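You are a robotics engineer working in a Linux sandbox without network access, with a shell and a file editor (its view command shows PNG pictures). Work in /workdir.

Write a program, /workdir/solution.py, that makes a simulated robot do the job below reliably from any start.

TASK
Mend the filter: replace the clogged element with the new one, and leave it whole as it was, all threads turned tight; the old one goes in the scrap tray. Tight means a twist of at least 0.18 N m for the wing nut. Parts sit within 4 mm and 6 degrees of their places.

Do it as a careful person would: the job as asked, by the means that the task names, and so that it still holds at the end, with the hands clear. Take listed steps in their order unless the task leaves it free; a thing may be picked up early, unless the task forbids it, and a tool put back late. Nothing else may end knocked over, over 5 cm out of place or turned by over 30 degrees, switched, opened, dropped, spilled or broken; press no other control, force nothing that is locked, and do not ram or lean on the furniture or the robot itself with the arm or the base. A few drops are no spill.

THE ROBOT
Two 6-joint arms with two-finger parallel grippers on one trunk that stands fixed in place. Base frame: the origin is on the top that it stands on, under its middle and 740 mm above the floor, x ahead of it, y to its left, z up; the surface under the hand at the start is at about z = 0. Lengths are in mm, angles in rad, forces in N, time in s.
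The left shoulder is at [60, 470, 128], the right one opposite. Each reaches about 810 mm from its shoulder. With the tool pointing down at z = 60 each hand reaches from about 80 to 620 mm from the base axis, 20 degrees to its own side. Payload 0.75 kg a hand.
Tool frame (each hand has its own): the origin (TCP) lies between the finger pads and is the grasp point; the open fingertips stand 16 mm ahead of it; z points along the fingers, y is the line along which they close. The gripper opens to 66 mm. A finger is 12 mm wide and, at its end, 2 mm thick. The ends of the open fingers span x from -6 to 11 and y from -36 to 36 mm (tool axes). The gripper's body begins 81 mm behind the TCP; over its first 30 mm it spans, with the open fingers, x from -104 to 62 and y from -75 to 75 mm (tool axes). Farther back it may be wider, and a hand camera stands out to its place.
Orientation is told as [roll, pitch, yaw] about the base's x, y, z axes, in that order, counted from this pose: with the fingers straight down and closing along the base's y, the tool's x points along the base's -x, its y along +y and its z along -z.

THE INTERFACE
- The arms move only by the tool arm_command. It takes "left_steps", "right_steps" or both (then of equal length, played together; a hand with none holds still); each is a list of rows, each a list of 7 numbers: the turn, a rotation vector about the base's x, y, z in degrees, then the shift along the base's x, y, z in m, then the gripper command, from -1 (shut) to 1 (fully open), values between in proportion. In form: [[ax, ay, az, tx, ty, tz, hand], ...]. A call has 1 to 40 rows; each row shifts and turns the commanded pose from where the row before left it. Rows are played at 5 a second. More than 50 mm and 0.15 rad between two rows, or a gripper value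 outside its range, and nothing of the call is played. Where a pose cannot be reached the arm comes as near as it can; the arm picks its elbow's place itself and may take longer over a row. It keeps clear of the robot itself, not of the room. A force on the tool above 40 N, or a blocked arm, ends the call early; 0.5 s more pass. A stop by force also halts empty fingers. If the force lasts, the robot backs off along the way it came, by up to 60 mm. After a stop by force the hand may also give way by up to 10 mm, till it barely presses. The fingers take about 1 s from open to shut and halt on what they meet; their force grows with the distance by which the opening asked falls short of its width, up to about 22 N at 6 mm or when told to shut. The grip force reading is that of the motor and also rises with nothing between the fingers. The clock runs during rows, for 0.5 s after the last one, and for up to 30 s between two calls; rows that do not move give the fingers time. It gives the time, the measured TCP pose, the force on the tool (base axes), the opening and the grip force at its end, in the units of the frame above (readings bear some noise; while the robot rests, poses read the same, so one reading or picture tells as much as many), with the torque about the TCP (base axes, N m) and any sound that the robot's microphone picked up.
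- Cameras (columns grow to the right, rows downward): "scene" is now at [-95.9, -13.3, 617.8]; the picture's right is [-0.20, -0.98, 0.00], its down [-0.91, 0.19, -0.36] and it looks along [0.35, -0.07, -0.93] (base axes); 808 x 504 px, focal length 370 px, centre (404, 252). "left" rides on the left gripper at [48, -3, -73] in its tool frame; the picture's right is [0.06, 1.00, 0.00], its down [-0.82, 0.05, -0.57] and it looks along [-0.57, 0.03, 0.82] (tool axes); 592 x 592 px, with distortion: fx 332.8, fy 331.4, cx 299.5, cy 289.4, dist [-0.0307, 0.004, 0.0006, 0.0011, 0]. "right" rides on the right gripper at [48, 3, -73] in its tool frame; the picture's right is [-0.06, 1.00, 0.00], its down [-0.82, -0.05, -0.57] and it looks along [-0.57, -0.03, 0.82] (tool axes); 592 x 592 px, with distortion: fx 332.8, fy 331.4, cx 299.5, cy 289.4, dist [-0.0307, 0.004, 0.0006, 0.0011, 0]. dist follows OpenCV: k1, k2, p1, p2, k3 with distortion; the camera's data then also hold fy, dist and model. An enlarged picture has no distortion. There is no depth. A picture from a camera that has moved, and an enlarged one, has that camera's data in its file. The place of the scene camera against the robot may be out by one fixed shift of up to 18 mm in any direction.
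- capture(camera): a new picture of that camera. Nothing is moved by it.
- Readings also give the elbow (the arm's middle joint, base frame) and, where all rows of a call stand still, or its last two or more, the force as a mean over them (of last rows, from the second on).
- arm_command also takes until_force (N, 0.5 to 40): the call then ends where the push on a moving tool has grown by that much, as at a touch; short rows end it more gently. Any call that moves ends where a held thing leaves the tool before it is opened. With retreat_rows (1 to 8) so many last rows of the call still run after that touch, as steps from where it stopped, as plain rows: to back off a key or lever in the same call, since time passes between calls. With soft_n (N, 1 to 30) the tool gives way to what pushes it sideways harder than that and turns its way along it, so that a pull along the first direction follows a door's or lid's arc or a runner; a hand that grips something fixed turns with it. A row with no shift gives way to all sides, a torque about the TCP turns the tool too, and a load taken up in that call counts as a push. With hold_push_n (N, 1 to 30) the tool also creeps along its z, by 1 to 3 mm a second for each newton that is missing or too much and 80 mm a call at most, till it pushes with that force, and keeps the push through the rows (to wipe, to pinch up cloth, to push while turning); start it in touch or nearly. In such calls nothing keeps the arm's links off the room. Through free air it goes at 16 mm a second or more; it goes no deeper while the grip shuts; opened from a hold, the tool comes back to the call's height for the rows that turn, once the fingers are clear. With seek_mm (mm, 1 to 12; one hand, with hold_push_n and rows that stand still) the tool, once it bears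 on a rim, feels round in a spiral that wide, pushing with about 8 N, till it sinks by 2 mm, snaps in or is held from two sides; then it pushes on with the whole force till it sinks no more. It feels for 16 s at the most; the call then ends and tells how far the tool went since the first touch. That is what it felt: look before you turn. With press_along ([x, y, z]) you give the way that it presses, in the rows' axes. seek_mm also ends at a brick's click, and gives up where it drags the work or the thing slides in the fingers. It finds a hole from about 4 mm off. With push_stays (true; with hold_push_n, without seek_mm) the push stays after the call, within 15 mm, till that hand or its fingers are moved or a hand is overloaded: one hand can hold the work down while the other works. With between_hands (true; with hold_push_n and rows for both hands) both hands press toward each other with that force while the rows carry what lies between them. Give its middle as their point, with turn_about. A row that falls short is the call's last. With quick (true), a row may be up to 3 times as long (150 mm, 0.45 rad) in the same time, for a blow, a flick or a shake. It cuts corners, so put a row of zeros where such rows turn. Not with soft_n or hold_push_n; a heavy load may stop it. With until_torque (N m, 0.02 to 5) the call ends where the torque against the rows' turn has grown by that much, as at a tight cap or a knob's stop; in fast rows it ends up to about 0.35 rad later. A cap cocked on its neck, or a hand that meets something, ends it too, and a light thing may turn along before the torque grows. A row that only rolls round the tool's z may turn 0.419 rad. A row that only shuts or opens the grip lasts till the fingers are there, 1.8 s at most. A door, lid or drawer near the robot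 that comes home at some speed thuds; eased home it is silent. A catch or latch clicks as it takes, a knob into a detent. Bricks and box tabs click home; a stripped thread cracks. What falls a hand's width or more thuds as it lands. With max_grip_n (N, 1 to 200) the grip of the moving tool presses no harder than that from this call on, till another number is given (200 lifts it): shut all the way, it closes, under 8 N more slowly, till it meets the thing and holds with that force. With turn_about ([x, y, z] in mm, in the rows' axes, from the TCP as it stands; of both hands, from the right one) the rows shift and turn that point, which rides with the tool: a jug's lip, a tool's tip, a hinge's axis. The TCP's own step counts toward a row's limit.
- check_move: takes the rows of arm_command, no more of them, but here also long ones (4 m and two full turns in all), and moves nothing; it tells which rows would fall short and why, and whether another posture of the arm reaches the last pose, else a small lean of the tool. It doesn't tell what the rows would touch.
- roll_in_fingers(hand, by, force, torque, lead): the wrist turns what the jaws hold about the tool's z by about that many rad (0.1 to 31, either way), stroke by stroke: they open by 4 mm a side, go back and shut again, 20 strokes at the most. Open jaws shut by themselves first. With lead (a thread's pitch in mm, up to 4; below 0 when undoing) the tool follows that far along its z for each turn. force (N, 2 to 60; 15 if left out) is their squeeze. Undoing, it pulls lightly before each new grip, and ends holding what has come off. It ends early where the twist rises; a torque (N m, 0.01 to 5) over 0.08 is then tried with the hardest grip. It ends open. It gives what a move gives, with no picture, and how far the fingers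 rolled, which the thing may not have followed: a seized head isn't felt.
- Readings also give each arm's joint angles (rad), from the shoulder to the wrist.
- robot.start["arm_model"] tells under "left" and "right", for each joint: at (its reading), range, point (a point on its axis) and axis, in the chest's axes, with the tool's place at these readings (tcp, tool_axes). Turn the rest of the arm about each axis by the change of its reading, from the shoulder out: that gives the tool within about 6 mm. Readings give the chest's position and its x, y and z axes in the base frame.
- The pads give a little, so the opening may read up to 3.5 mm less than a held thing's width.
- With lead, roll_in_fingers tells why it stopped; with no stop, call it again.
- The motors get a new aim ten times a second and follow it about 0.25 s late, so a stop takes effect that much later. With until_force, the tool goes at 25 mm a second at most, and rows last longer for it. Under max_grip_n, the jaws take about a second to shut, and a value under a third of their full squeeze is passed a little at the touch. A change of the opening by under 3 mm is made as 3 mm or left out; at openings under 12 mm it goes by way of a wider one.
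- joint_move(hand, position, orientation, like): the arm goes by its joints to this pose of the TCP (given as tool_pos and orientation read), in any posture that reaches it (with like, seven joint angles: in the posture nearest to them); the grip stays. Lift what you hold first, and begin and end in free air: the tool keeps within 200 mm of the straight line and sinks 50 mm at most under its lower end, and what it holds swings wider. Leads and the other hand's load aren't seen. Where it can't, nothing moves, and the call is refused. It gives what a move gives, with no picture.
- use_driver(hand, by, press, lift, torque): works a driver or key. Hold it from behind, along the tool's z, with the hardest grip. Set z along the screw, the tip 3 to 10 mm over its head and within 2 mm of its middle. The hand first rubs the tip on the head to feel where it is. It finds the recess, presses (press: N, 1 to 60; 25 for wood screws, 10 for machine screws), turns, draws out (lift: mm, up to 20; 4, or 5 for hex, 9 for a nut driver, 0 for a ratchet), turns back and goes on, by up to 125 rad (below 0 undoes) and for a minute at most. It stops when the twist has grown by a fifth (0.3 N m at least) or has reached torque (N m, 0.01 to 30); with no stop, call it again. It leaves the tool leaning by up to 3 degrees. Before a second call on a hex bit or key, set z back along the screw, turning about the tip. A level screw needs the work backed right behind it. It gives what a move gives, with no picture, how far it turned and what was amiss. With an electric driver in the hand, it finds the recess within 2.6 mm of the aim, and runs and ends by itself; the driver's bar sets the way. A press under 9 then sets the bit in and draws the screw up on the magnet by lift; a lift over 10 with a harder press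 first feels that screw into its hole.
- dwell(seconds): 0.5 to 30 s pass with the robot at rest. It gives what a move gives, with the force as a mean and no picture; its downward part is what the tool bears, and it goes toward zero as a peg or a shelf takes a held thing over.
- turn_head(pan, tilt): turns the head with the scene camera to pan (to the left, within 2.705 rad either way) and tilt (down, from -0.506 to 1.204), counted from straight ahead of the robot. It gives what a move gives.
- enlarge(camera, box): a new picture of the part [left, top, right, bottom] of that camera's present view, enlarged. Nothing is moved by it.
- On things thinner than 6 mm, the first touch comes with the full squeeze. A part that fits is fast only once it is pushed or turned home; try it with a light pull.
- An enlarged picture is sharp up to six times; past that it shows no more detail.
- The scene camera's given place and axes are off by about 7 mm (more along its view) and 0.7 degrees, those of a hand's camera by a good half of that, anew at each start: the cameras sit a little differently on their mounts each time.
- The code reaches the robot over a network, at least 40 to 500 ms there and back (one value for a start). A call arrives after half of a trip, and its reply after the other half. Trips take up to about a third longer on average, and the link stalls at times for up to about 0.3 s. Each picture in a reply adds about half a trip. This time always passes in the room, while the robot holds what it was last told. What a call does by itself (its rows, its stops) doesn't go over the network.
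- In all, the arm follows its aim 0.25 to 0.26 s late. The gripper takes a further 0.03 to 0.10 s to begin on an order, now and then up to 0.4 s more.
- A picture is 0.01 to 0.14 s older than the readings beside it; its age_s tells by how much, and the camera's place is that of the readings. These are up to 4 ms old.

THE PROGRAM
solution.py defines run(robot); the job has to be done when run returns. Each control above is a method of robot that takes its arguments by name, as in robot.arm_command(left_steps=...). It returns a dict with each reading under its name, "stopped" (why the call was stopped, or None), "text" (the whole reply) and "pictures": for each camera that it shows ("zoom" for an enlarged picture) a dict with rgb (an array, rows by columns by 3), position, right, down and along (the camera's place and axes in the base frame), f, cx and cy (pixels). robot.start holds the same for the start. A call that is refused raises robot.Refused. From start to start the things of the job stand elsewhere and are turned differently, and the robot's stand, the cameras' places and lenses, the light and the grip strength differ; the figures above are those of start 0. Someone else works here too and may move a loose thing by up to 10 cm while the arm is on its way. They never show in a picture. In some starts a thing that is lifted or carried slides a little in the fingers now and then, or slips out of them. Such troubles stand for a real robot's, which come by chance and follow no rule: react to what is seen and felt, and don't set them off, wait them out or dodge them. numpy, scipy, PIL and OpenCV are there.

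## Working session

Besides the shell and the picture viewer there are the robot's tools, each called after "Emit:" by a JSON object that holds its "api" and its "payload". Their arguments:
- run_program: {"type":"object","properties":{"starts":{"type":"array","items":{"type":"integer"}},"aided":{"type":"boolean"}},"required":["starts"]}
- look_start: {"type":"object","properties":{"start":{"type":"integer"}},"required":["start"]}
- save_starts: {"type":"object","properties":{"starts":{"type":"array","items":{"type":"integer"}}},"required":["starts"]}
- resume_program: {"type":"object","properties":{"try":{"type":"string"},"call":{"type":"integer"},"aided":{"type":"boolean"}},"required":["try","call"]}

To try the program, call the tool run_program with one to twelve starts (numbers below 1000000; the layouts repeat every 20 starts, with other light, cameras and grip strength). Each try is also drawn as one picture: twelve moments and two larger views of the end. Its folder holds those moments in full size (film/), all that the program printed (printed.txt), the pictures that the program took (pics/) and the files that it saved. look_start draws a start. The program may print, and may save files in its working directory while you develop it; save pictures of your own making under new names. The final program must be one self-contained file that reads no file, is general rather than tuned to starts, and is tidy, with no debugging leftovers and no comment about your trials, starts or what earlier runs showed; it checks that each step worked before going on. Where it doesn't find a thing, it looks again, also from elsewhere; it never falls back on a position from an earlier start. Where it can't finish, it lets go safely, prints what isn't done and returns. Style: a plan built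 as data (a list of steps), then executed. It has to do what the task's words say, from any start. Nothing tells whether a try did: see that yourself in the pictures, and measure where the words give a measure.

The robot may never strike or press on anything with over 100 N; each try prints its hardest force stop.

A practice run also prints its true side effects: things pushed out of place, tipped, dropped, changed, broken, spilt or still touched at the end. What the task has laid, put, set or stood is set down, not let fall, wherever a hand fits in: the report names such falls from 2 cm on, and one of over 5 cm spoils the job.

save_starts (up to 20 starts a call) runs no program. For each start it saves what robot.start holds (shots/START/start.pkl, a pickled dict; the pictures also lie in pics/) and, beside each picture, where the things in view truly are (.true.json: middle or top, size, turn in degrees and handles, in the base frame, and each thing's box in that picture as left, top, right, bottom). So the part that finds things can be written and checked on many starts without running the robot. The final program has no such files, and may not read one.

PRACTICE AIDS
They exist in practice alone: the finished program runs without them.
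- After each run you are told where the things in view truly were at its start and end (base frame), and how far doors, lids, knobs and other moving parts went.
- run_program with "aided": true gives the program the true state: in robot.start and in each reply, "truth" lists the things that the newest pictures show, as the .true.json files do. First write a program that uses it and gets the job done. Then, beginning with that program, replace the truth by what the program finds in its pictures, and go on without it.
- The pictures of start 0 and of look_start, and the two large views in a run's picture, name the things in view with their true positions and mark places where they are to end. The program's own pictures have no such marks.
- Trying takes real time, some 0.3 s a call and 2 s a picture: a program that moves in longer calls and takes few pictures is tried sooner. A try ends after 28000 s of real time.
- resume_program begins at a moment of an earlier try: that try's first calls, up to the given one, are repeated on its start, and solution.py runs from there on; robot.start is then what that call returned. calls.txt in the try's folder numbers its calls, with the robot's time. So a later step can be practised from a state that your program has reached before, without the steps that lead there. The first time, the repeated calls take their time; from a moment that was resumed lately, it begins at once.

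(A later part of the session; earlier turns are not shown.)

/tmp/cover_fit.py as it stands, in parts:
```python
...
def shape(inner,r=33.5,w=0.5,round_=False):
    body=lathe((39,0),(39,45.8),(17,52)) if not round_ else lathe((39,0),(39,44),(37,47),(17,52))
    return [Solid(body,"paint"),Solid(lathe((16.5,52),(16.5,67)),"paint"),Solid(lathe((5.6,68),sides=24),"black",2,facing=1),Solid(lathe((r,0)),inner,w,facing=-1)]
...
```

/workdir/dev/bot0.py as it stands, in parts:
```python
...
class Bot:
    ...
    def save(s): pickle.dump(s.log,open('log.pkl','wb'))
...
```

```bash
cd /workdir && cp solution.py dev/final_v4.py && rm -rf /tmp/src_bak14 && cp -r src /tmp/src_bak14 && cat > /tmp/chk.py <<'E'
import sys, glob, os, numpy as np, cv2
from PIL import Image
run = sys.argv[1]
tiles = []
for d in sorted(glob.glob(f'/workdir/runs/{run}_start*')):
    zs = sorted(glob.glob(d + '/pics/*_zoom.png'), key=lambda f: int(os.path.basename(f).split('_')[0]))
    # last close picture in which the yellow element shows near the middle without much blue
    pick = None
    for f in zs:
        im = np.asarray(Image.open(f).convert('RGB')).astype(float)
        if im.shape[0] != im.shape[1]: continue
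        r, g, b = im[..., 0] + 5, im[..., 1] + 5, im[..., 2] + 5
        yellow = ((g / b > 1.6) & (r / g > 1.0) & (r / g < 1.5) & (r > 120)).mean()
        blue = ((b / r > 1.5) & (b / g > 1.1)).mean()
        if yellow > 0.04 and blue < 0.04 and f < zs[-12]: pick = f
    a = Image.open(pick).convert('RGB').resize((260, 260))
    b = Image.open(zs[-1]).convert('RGB').resize((260, 260))
    t = np.hstack([np.asarray(a), np.asarray(b)]).copy()
    cv2.putText(t, os.path.basename(d), (4, 18), 0, 0.55, (255, 0, 255), 2)
    tiles.append(t)
while len(tiles) % 3: tiles.append(np.zeros_like(tiles[0]))
Image.fromarray(np.vstack([np.hstack(tiles[i:i + 3]) for i in range(0, len(tiles), 3)])).save('/tmp/chk.png')
E
python3 /tmp/chk.py 038
```

```text
(no output)
```

View /tmp/chk.png

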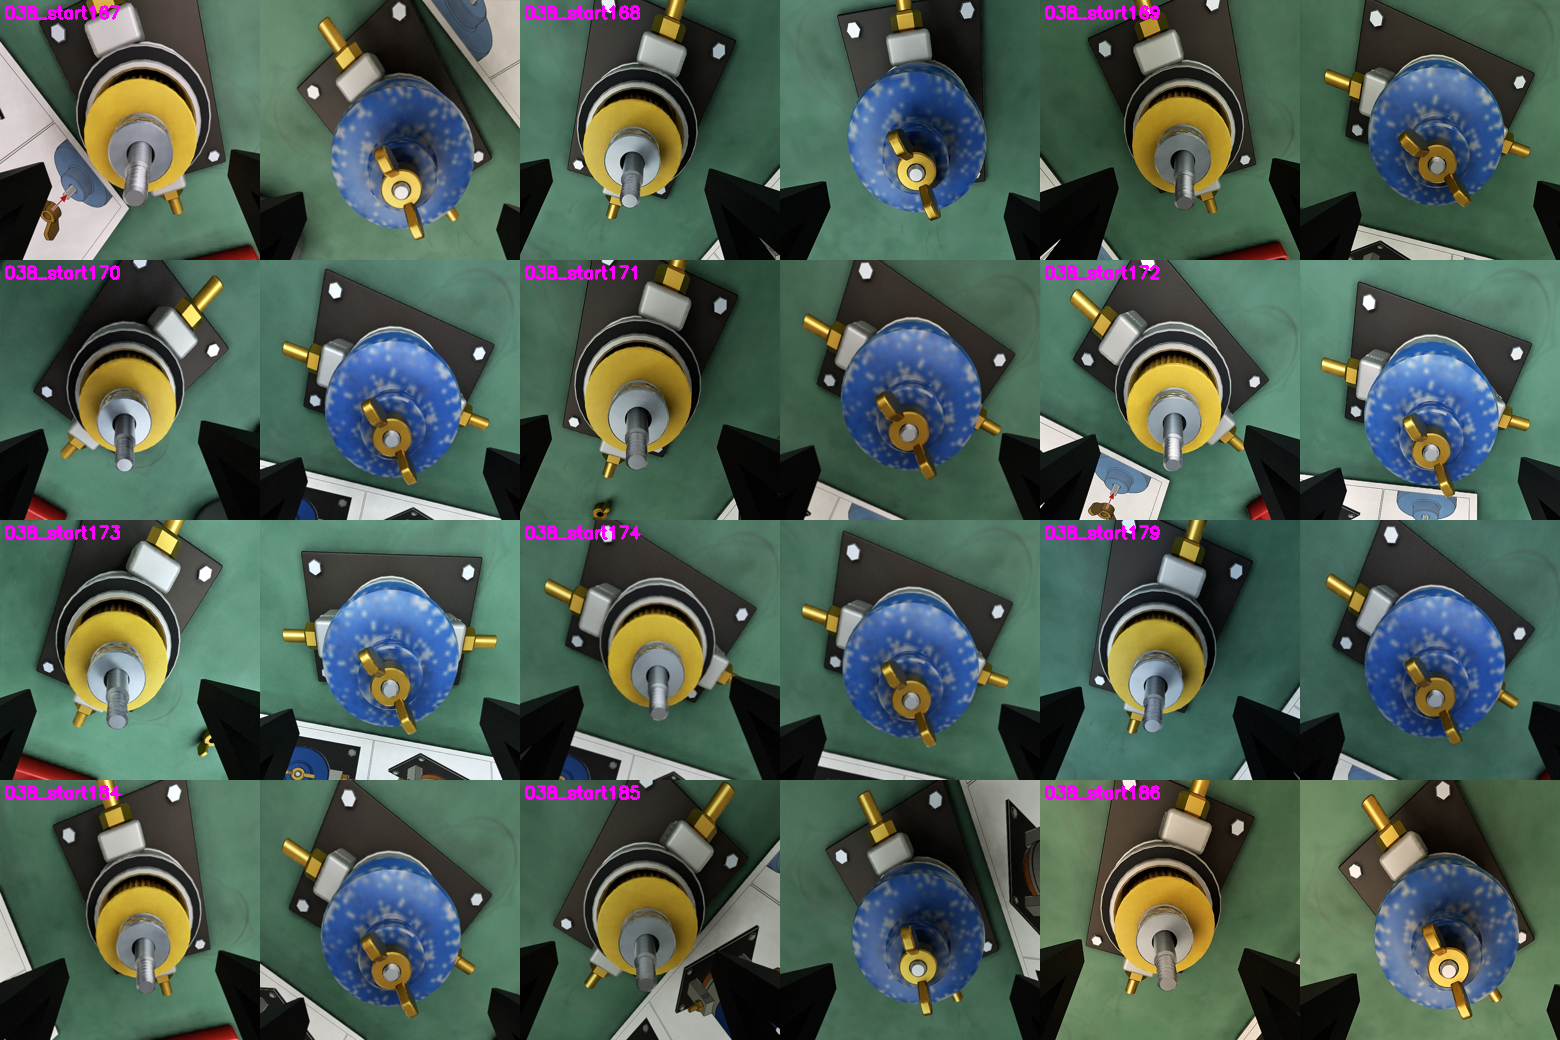

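Emit:
{"api": "run_program", "payload": {"starts": [175,176,177,178,180,181,182,183,187,188,189,190]}}

```text
start 175: the program ran to its end; ended at 827 s after 494 calls; force stops 0; side effects: none; picture: runs/039_start175/film.png
truly, at the start (base frame, mm): new element middle [268.0, -185.0, 33.0], turned 78.0 degrees; filter cover middle [300.0, -50.0, 110.0], turned -90.0 degrees; wing nut middle [300.0, -50.0, 156.0], turned -90.0 degrees; scrap tray top [300.0, 220.0, 4.0], turned -90.0 degrees; scrap tray middle [300.0, 220.0, 15.0], turned -90.0 degrees; diesel filter leaflet middle [513.0, -111.0, 133.0], turned -84.0 degrees
truly, at the end (base frame, mm): new element middle [300.0, -50.0, 73.0], turned 94.0 degrees; filter cover middle [300.0, -50.0, 110.0], turned -90.0 degrees; wing nut middle [300.0, -50.0, 156.0], turned 47.0 degrees; clogged element middle [304.0, 217.0, 37.0], turned -73.0 degrees; scrap tray top [300.0, 220.0, 4.0], turned -90.0 degrees; scrap tray middle [300.0, 220.0, 15.0], turned -90.0 degrees
get the hands' cameras ready
look over the bench
unscrew the wing nut
take the cover off
take the spring off
put the clogged element in the scrap tray
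fit the new element
put the spring back
put the cover back
put the wing nut on
tighten the wing nut
take the hands clear
Done: the filter is mended.

start 176: the program ran to its end; ended at 730 s after 506 calls; force stops 0; side effects: none; picture: runs/039_start176/film.png
truly, at the start (base frame, mm): new element middle [190.0, -188.0, 33.0], turned -71.0 degrees; filter cover middle [350.0, -50.0, 110.0], turned -90.0 degrees; wing nut middle [350.0, -50.0, 156.0], turned -90.0 degrees; scrap tray top [350.0, 220.0, 4.0], turned -90.0 degrees; scrap tray middle [350.0, 220.0, 15.0], turned -90.0 degrees; diesel filter leaflet middle [563.0, -16.0, 133.0], turned -89.0 degrees
truly, at the end (base frame, mm): new element middle [351.0, -49.0, 73.0], turned -71.0 degrees; filter cover middle [351.0, -50.0, 110.0], turned -90.0 degrees; wing nut middle [350.0, -50.0, 156.0], turned 47.0 degrees; clogged element middle [355.0, 221.0, 37.0], turned -74.0 degrees; scrap tray top [350.0, 220.0, 4.0], turned -90.0 degrees; scrap tray middle [350.0, 220.0, 15.0], turned -90.0 degrees
get the hands' cameras ready
look over the bench
unscrew the wing nut
take the cover off
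take the spring off
put the clogged element in the scrap tray
fit the new element
put the spring back
put the cover back
put the wing nut on
tighten the wing nut
take the hands clear
Done: the filter is mended.

start 177: the program ran to its end; ended at 1013 s after 585 calls; force stops 0; side effects: none; picture: runs/039_start177/film.png
truly, at the start (base frame, mm): new element middle [122.0, -128.0, 33.0], turned -46.0 degrees; filter cover middle [200.0, 0.0, 110.0], turned -90.0 degrees; wing nut middle [200.0, 0.0, 156.0], turned -90.0 degrees; scrap tray top [200.0, 270.0, 4.0], turned -90.0 degrees; diesel filter leaflet middle [416.0, -118.0, 133.0], turned -90.0 degrees; scrap tray middle [200.0, 270.0, 15.0], turned -90.0 degrees
truly, at the end (base frame, mm): filter cover middle [201.0, 0.0, 110.0], turned -90.0 degrees; wing nut middle [200.0, 0.0, 156.0], turned 63.0 degrees; clogged element middle [199.0, 269.0, 37.0], turned -64.0 degrees; scrap tray top [200.0, 270.0, 4.0], turned -90.0 degrees; scrap tray middle [200.0, 270.0, 15.0], turned -90.0 degrees; spray can middle [510.0, 560.0, 100.0], turned -90.0 degrees; fuel filter box middle [520.0, -455.0, 45.0], turned -93.0 degrees
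get the hands' cameras ready
look over the bench
unscrew the wing nut
  the wing nut has slipped out of the fingers
take the cover off
take the spring off
put the clogged element in the scrap tray
fit the new element
put the spring back
put the cover back
  the cover is not where it was
put the wing nut on
tighten the wing nut
take the hands clear
Done: the filter is mended.

start 178: the program ran to its end; ended at 851 s after 507 calls; force stops 0; side effects: none; picture: runs/039_start178/film.png
truly, at the start (base frame, mm): new element middle [271.0, -183.0, 33.0], turned 34.0 degrees; filter cover middle [250.0, -50.0, 110.0], turned -90.0 degrees; wing nut middle [250.0, -50.0, 156.0], turned -90.0 degrees; scrap tray top [250.0, 220.0, 4.0], turned -90.0 degrees; diesel filter leaflet middle [479.0, -20.0, 133.0], turned -91.0 degrees; scrap tray middle [250.0, 220.0, 15.0], turned -90.0 degrees
truly, at the end (base frame, mm): new element middle [252.0, -50.0, 73.0], turned -27.0 degrees; filter cover middle [250.0, -50.0, 110.0], turned -91.0 degrees; wing nut middle [250.0, -50.0, 156.0], turned -108.0 degrees; clogged element middle [252.0, 216.0, 37.0], turned -61.0 degrees; scrap tray top [250.0, 220.0, 4.0], turned -90.0 degrees; scrap tray middle [250.0, 220.0, 15.0], turned -90.0 degrees; spray can middle [560.0, 510.0, 100.0], turned -90.0 degrees
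get the hands' cameras ready
look over the bench
unscrew the wing nut
take the cover off
take the spring off
put the clogged element in the scrap tray
fit the new element
put the spring back
put the cover back
put the wing nut on
tighten the wing nut
take the hands clear
Done: the filter is mended.

start 180: the program ran to its end; ended at 976 s after 552 calls; force stops 0; side effects: none; picture: runs/039_start180/film.png
truly, at the start (base frame, mm): new element middle [42.0, -318.0, 33.0], turned 135.0 degrees; filter cover middle [150.0, -100.0, 110.0], turned -90.0 degrees; wing nut middle [150.0, -100.0, 156.0], turned -90.0 degrees; scrap tray top [150.0, 170.0, 4.0], turned -90.0 degrees; spray can middle [460.0, 460.0, 100.0], turned -90.0 degrees; diesel filter leaflet middle [363.0, -208.0, 133.0], turned -81.0 degrees; fuel filter box middle [470.0, -555.0, 45.0], turned -93.0 degrees
truly, at the end (base frame, mm): filter cover middle [150.0, -100.0, 110.0], turned -88.0 degrees; wing nut middle [150.0, -100.0, 156.0], turned 62.0 degrees; clogged element middle [150.0, 163.0, 37.0], turned -91.0 degrees; spray can middle [460.0, 460.0, 100.0], turned -90.0 degrees; diesel filter leaflet middle [363.0, -208.0, 133.0], turned -81.0 degrees; fuel filter box middle [470.0, -555.0, 45.0], turned -93.0 degrees; scrap tray middle [150.0, 170.0, 15.0], turned -90.0 degrees; fuel filter box middle [460.0, -650.0, 45.0], turned -85.0 degrees
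get the hands' cameras ready
look over the bench
unscrew the wing nut
take the cover off
take the spring off
put the clogged element in the scrap tray
fit the new element
put the spring back
put the cover back
put the wing nut on
tighten the wing nut
take the hands clear
Done: the filter is mended.

start 181: the program ran to its end; ended at 829 s after 550 calls; force stops 0; side effects: none; picture: runs/039_start181/film.png
truly, at the start (base frame, mm): new element middle [141.0, -156.0, 33.0], turned 17.0 degrees; filter cover middle [150.0, 0.0, 110.0], turned -90.0 degrees; wing nut middle [150.0, 0.0, 156.0], turned -90.0 degrees; scrap tray top [150.0, 270.0, 4.0], turned -90.0 degrees; diesel filter leaflet middle [385.0, -85.0, 133.0], turned -89.0 degrees; scrap tray middle [150.0, 270.0, 15.0], turned -90.0 degrees; spray can middle [460.0, 560.0, 100.0], turned -90.0 degrees
truly, at the end (base frame, mm): filter cover middle [150.0, 0.0, 110.0], turned -91.0 degrees; wing nut middle [150.0, 0.0, 156.0], turned 60.0 degrees; clogged element middle [154.0, 271.0, 37.0], turned -92.0 degrees; scrap tray top [150.0, 270.0, 4.0], turned -90.0 degrees; scrap tray middle [150.0, 270.0, 15.0], turned -90.0 degrees; spray can middle [460.0, 560.0, 100.0], turned -90.0 degrees; fuel filter box middle [470.0, -455.0, 45.0], turned -93.0 degrees; fuel filter box middle [460.0, -550.0, 45.0], turned -85.0 degrees
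get the hands' cameras ready
look over the bench
unscrew the wing nut
take the cover off
take the spring off
put the clogged element in the scrap tray
fit the new element
  the new element has slipped out of the fingers
put the spring back
put the cover back
put the wing nut on
tighten the wing nut
take the hands clear
Done: the filter is mended.

start 182: the program ran to its end; ended at 821 s after 593 calls; force stops 0; side effects: none; picture: runs/039_start182/film.png
truly, at the start (base frame, mm): new element middle [194.0, -181.0, 33.0], turned -36.0 degrees; filter cover middle [250.0, 100.0, 110.0], turned -90.0 degrees; wing nut middle [250.0, 100.0, 156.0], turned -90.0 degrees; scrap tray top [250.0, 370.0, 4.0], turned -90.0 degrees; scrap tray middle [250.0, 370.0, 15.0], turned -90.0 degrees; diesel filter leaflet middle [452.0, 42.0, 133.0], turned -80.0 degrees; fuel filter box middle [560.0, -450.0, 45.0], turned -85.0 degrees; fuel filter box middle [570.0, -355.0, 45.0], turned -93.0 degrees
truly, at the end (base frame, mm): filter cover middle [250.0, 100.0, 110.0], turned -92.0 degrees; wing nut middle [250.0, 100.0, 156.0], turned -130.0 degrees; clogged element middle [258.0, 372.0, 37.0], turned -59.0 degrees; scrap tray top [250.0, 370.0, 4.0], turned -90.0 degrees; scrap tray middle [250.0, 370.0, 15.0], turned -90.0 degrees
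get the hands' cameras ready
look over the bench
unscrew the wing nut
take the cover off
  the cover has slipped out of the fingers
take the spring off
put the clogged element in the scrap tray
fit the new element
put the spring back
put the cover back
  the cover has slipped out of the fingers
put the wing nut on
tighten the wing nut
take the hands clear
Done: the filter is mended.

start 183: the program ran to its end; ended at 725 s after 493 calls; force stops 0; side effects: none; picture: runs/039_start183/film.png
truly, at the start (base frame, mm): new element middle [151.0, -200.0, 33.0], turned -95.0 degrees; filter cover middle [150.0, 0.0, 110.0], turned -90.0 degrees; wing nut middle [150.0, 0.0, 156.0], turned -90.0 degrees; scrap tray top [150.0, 270.0, 4.0], turned -90.0 degrees; diesel filter leaflet middle [374.0, 65.0, 133.0], turned -80.0 degrees; scrap tray middle [150.0, 270.0, 15.0], turned -90.0 degrees
truly, at the end (base frame, mm): filter cover middle [150.0, 0.0, 110.0], turned -90.0 degrees; wing nut middle [150.0, 0.0, 156.0], turned 93.0 degrees; clogged element middle [152.0, 268.0, 37.0], turned -89.0 degrees; scrap tray top [150.0, 270.0, 4.0], turned -90.0 degrees; scrap tray middle [150.0, 270.0, 15.0], turned -90.0 degrees; spray can middle [460.0, 560.0, 100.0], turned -90.0 degrees; fuel filter box middle [470.0, -455.0, 45.0], turned -93.0 degrees; fuel filter box middle [460.0, -550.0, 45.0], turned -85.0 degrees
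get the hands' cameras ready
look over the bench
unscrew the wing nut
take the cover off
take the spring off
put the clogged element in the scrap tray
fit the new element
put the spring back
put the cover back
put the wing nut on
tighten the wing nut
take the hands clear
Done: the filter is mended.

start 187: the program ran to its end; ended at 768 s after 524 calls; force stops 0; side effects: none; picture: runs/039_start187/film.png
truly, at the start (base frame, mm): new element middle [81.0, -256.0, 33.0], turned 36.0 degrees; filter cover middle [200.0, 0.0, 110.0], turned -90.0 degrees; wing nut middle [200.0, 0.0, 156.0], turned -90.0 degrees; scrap tray top [200.0, 270.0, 4.0], turned -90.0 degrees; diesel filter leaflet middle [390.0, -93.0, 133.0], turned -79.0 degrees; scrap tray middle [200.0, 270.0, 15.0], turned -90.0 degrees
truly, at the end (base frame, mm): filter cover middle [200.0, 0.0, 110.0], turned -92.0 degrees; wing nut middle [200.0, 0.0, 156.0], turned -175.0 degrees; clogged element middle [200.0, 271.0, 37.0], turned -75.0 degrees; scrap tray top [200.0, 270.0, 4.0], turned -90.0 degrees; scrap tray middle [200.0, 270.0, 15.0], turned -90.0 degrees; spray can middle [510.0, 560.0, 100.0], turned -90.0 degrees; fuel filter box middle [520.0, -455.0, 45.0], turned -93.0 degrees; fuel filter box middle [510.0, -550.0, 45.0], turned -85.0 degrees
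get the hands' cameras ready
look over the bench
unscrew the wing nut
take the cover off
take the spring off
put the clogged element in the scrap tray
fit the new element
put the spring back
put the cover back
put the wing nut on
tighten the wing nut
take the hands clear
Done: the filter is mended.

start 188: the program ran to its end; ended at 884 s after 501 calls; force stops 0; side effects: none; picture: runs/039_start188/film.png
truly, at the start (base frame, mm): new element middle [324.0, -44.0, 33.0], turned 72.0 degrees; filter cover middle [300.0, 100.0, 110.0], turned -90.0 degrees; wing nut middle [300.0, 100.0, 156.0], turned -90.0 degrees; scrap tray top [300.0, 370.0, 4.0], turned -90.0 degrees; scrap tray middle [300.0, 370.0, 15.0], turned -90.0 degrees; spray can middle [610.0, 660.0, 100.0], turned -90.0 degrees; fuel filter box middle [610.0, -450.0, 45.0], turned -85.0 degrees; fuel filter box middle [620.0, -355.0, 45.0], turned -93.0 degrees
truly, at the end (base frame, mm): filter cover middle [300.0, 99.0, 110.0], turned -90.0 degrees; wing nut middle [300.0, 100.0, 156.0], turned -71.0 degrees; clogged element middle [298.0, 368.0, 37.0], turned -46.0 degrees; scrap tray top [300.0, 370.0, 4.0], turned -90.0 degrees; scrap tray middle [300.0, 370.0, 15.0], turned -90.0 degrees
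get the hands' cameras ready
look over the bench
unscrew the wing nut
take the cover off
take the spring off
put the clogged element in the scrap tray
fit the new element
put the spring back
put the cover back
put the wing nut on
tighten the wing nut
take the hands clear
Done: the filter is mended.

start 189: the program ran to its end; ended at 765 s after 512 calls; force stops 0; side effects: none; picture: runs/039_start189/film.png
truly, at the start (base frame, mm): new element middle [343.0, -67.0, 33.0], turned 56.0 degrees; filter cover middle [250.0, 0.0, 110.0], turned -90.0 degrees; wing nut middle [250.0, 0.0, 156.0], turned -90.0 degrees; scrap tray top [250.0, 270.0, 4.0], turned -90.0 degrees; diesel filter leaflet middle [500.0, -21.0, 133.0], turned -89.0 degrees; scrap tray middle [250.0, 270.0, 15.0], turned -90.0 degrees
truly, at the end (base frame, mm): new element middle [249.0, 1.0, 73.0], turned 115.0 degrees; filter cover middle [250.0, -1.0, 110.0], turned -89.0 degrees; wing nut middle [250.0, 0.0, 156.0], turned -71.0 degrees; clogged element middle [253.0, 269.0, 37.0], turned -76.0 degrees; scrap tray top [250.0, 270.0, 4.0], turned -90.0 degrees; scrap tray middle [250.0, 270.0, 15.0], turned -90.0 degrees
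get the hands' cameras ready
look over the bench
unscrew the wing nut
take the cover off
take the spring off
put the clogged element in the scrap tray
fit the new element
put the spring back
put the cover back
put the wing nut on
tighten the wing nut
take the hands clear
Done: the filter is mended.

start 190: the program ran to its end; ended at 791 s after 516 calls; force stops 0; side effects: none; picture: runs/039_start190/film.png
truly, at the start (base frame, mm): new element middle [274.0, -215.0, 33.0], turned 24.0 degrees; filter cover middle [250.0, -50.0, 110.0], turned -90.0 degrees; wing nut middle [250.0, -50.0, 156.0], turned -90.0 degrees; scrap tray top [250.0, 220.0, 4.0], turned -90.0 degrees; diesel filter leaflet middle [464.0, 16.0, 133.0], turned -86.0 degrees; scrap tray middle [250.0, 220.0, 15.0], turned -90.0 degrees
truly, at the end (base frame, mm): new element middle [249.0, -49.0, 73.0], turned 40.0 degrees; filter cover middle [250.0, -50.0, 110.0], turned -91.0 degrees; wing nut middle [250.0, -50.0, 156.0], turned -119.0 degrees; clogged element middle [253.0, 218.0, 37.0], turned -75.0 degrees; scrap tray top [250.0, 220.0, 4.0], turned -90.0 degrees; scrap tray middle [250.0, 220.0, 15.0], turned -90.0 degrees
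get the hands' cameras ready
look over the bench
unscrew the wing nut
take the cover off
take the spring off
put the clogged element in the scrap tray
fit the new element
put the spring back
put the cover back
put the wing nut on
tighten the wing nut
take the hands clear
Done: the filter is mended.
```

```bash
cd /workdir && cmp solution.py dev/final_v4.py && cmp solution.py runs/039_start190/solution.py && cmp solution.py runs/038_start167/solution.py && echo same && grep -n -E "open\(|pickle|truth|/workdir|DEV|import " solution.py; grep -H "^  " runs/03[89]_start*/printed.txt; python3 /tmp/chk.py 039 && ls -l /tmp/chk.png
```

```text
same
1:import copy
2:from collections import namedtuple
3:from contextlib import suppress
4:from dataclasses import dataclass, field, replace
5:from functools import cached_property, lru_cache, partial
7:import cv2
8:import numpy as np
9:from scipy.ndimage import gaussian_filter1d, maximum_filter1d
10:from scipy.spatial import ConvexHull
11:from scipy.spatial.transform import Rotation
1113:    def is_open(self, point, doubt):
1125:        return share * self.is_open(pose(part.middle), 3) * (apart(pose.p, 0) < WORKING_RADIUS)
1174:        for place in [place for place in places if place[0] > beyond and self.is_open(place + middle, 12)][:5]:
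runs/038_start167/printed.txt:  the new element is not where it was
runs/038_start170/printed.txt:  the cover is not where it was
runs/038_start171/printed.txt:  the cover has slipped out of the fingers
runs/038_start179/printed.txt:  the wing nut has slipped out of the fingers
runs/039_start177/printed.txt:  the wing nut has slipped out of the fingers
runs/039_start177/printed.txt:  the cover is not where it was
runs/039_start181/printed.txt:  the new element has slipped out of the fingers
runs/039_start182/printed.txt:  the cover has slipped out of the fingers
runs/039_start182/printed.txt:  the cover has slipped out of the fingers
-rw-r--r-- 1 agent agent 2267614 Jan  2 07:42 /tmp/chk.png
```

View /tmp/chk.png

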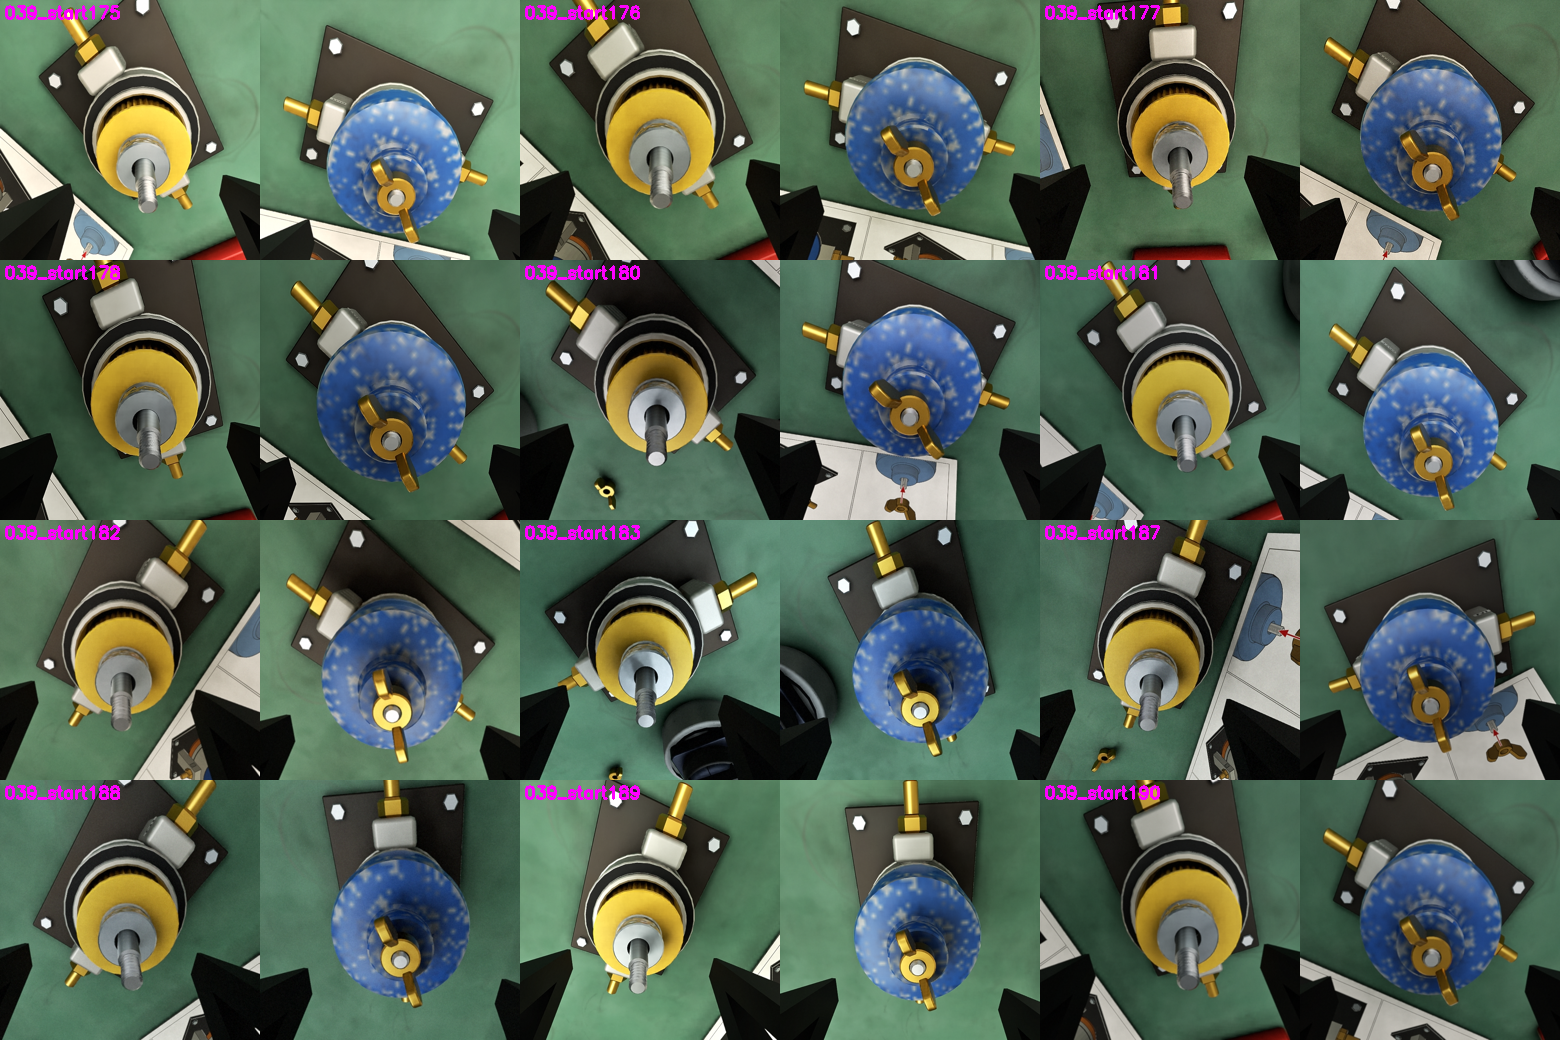

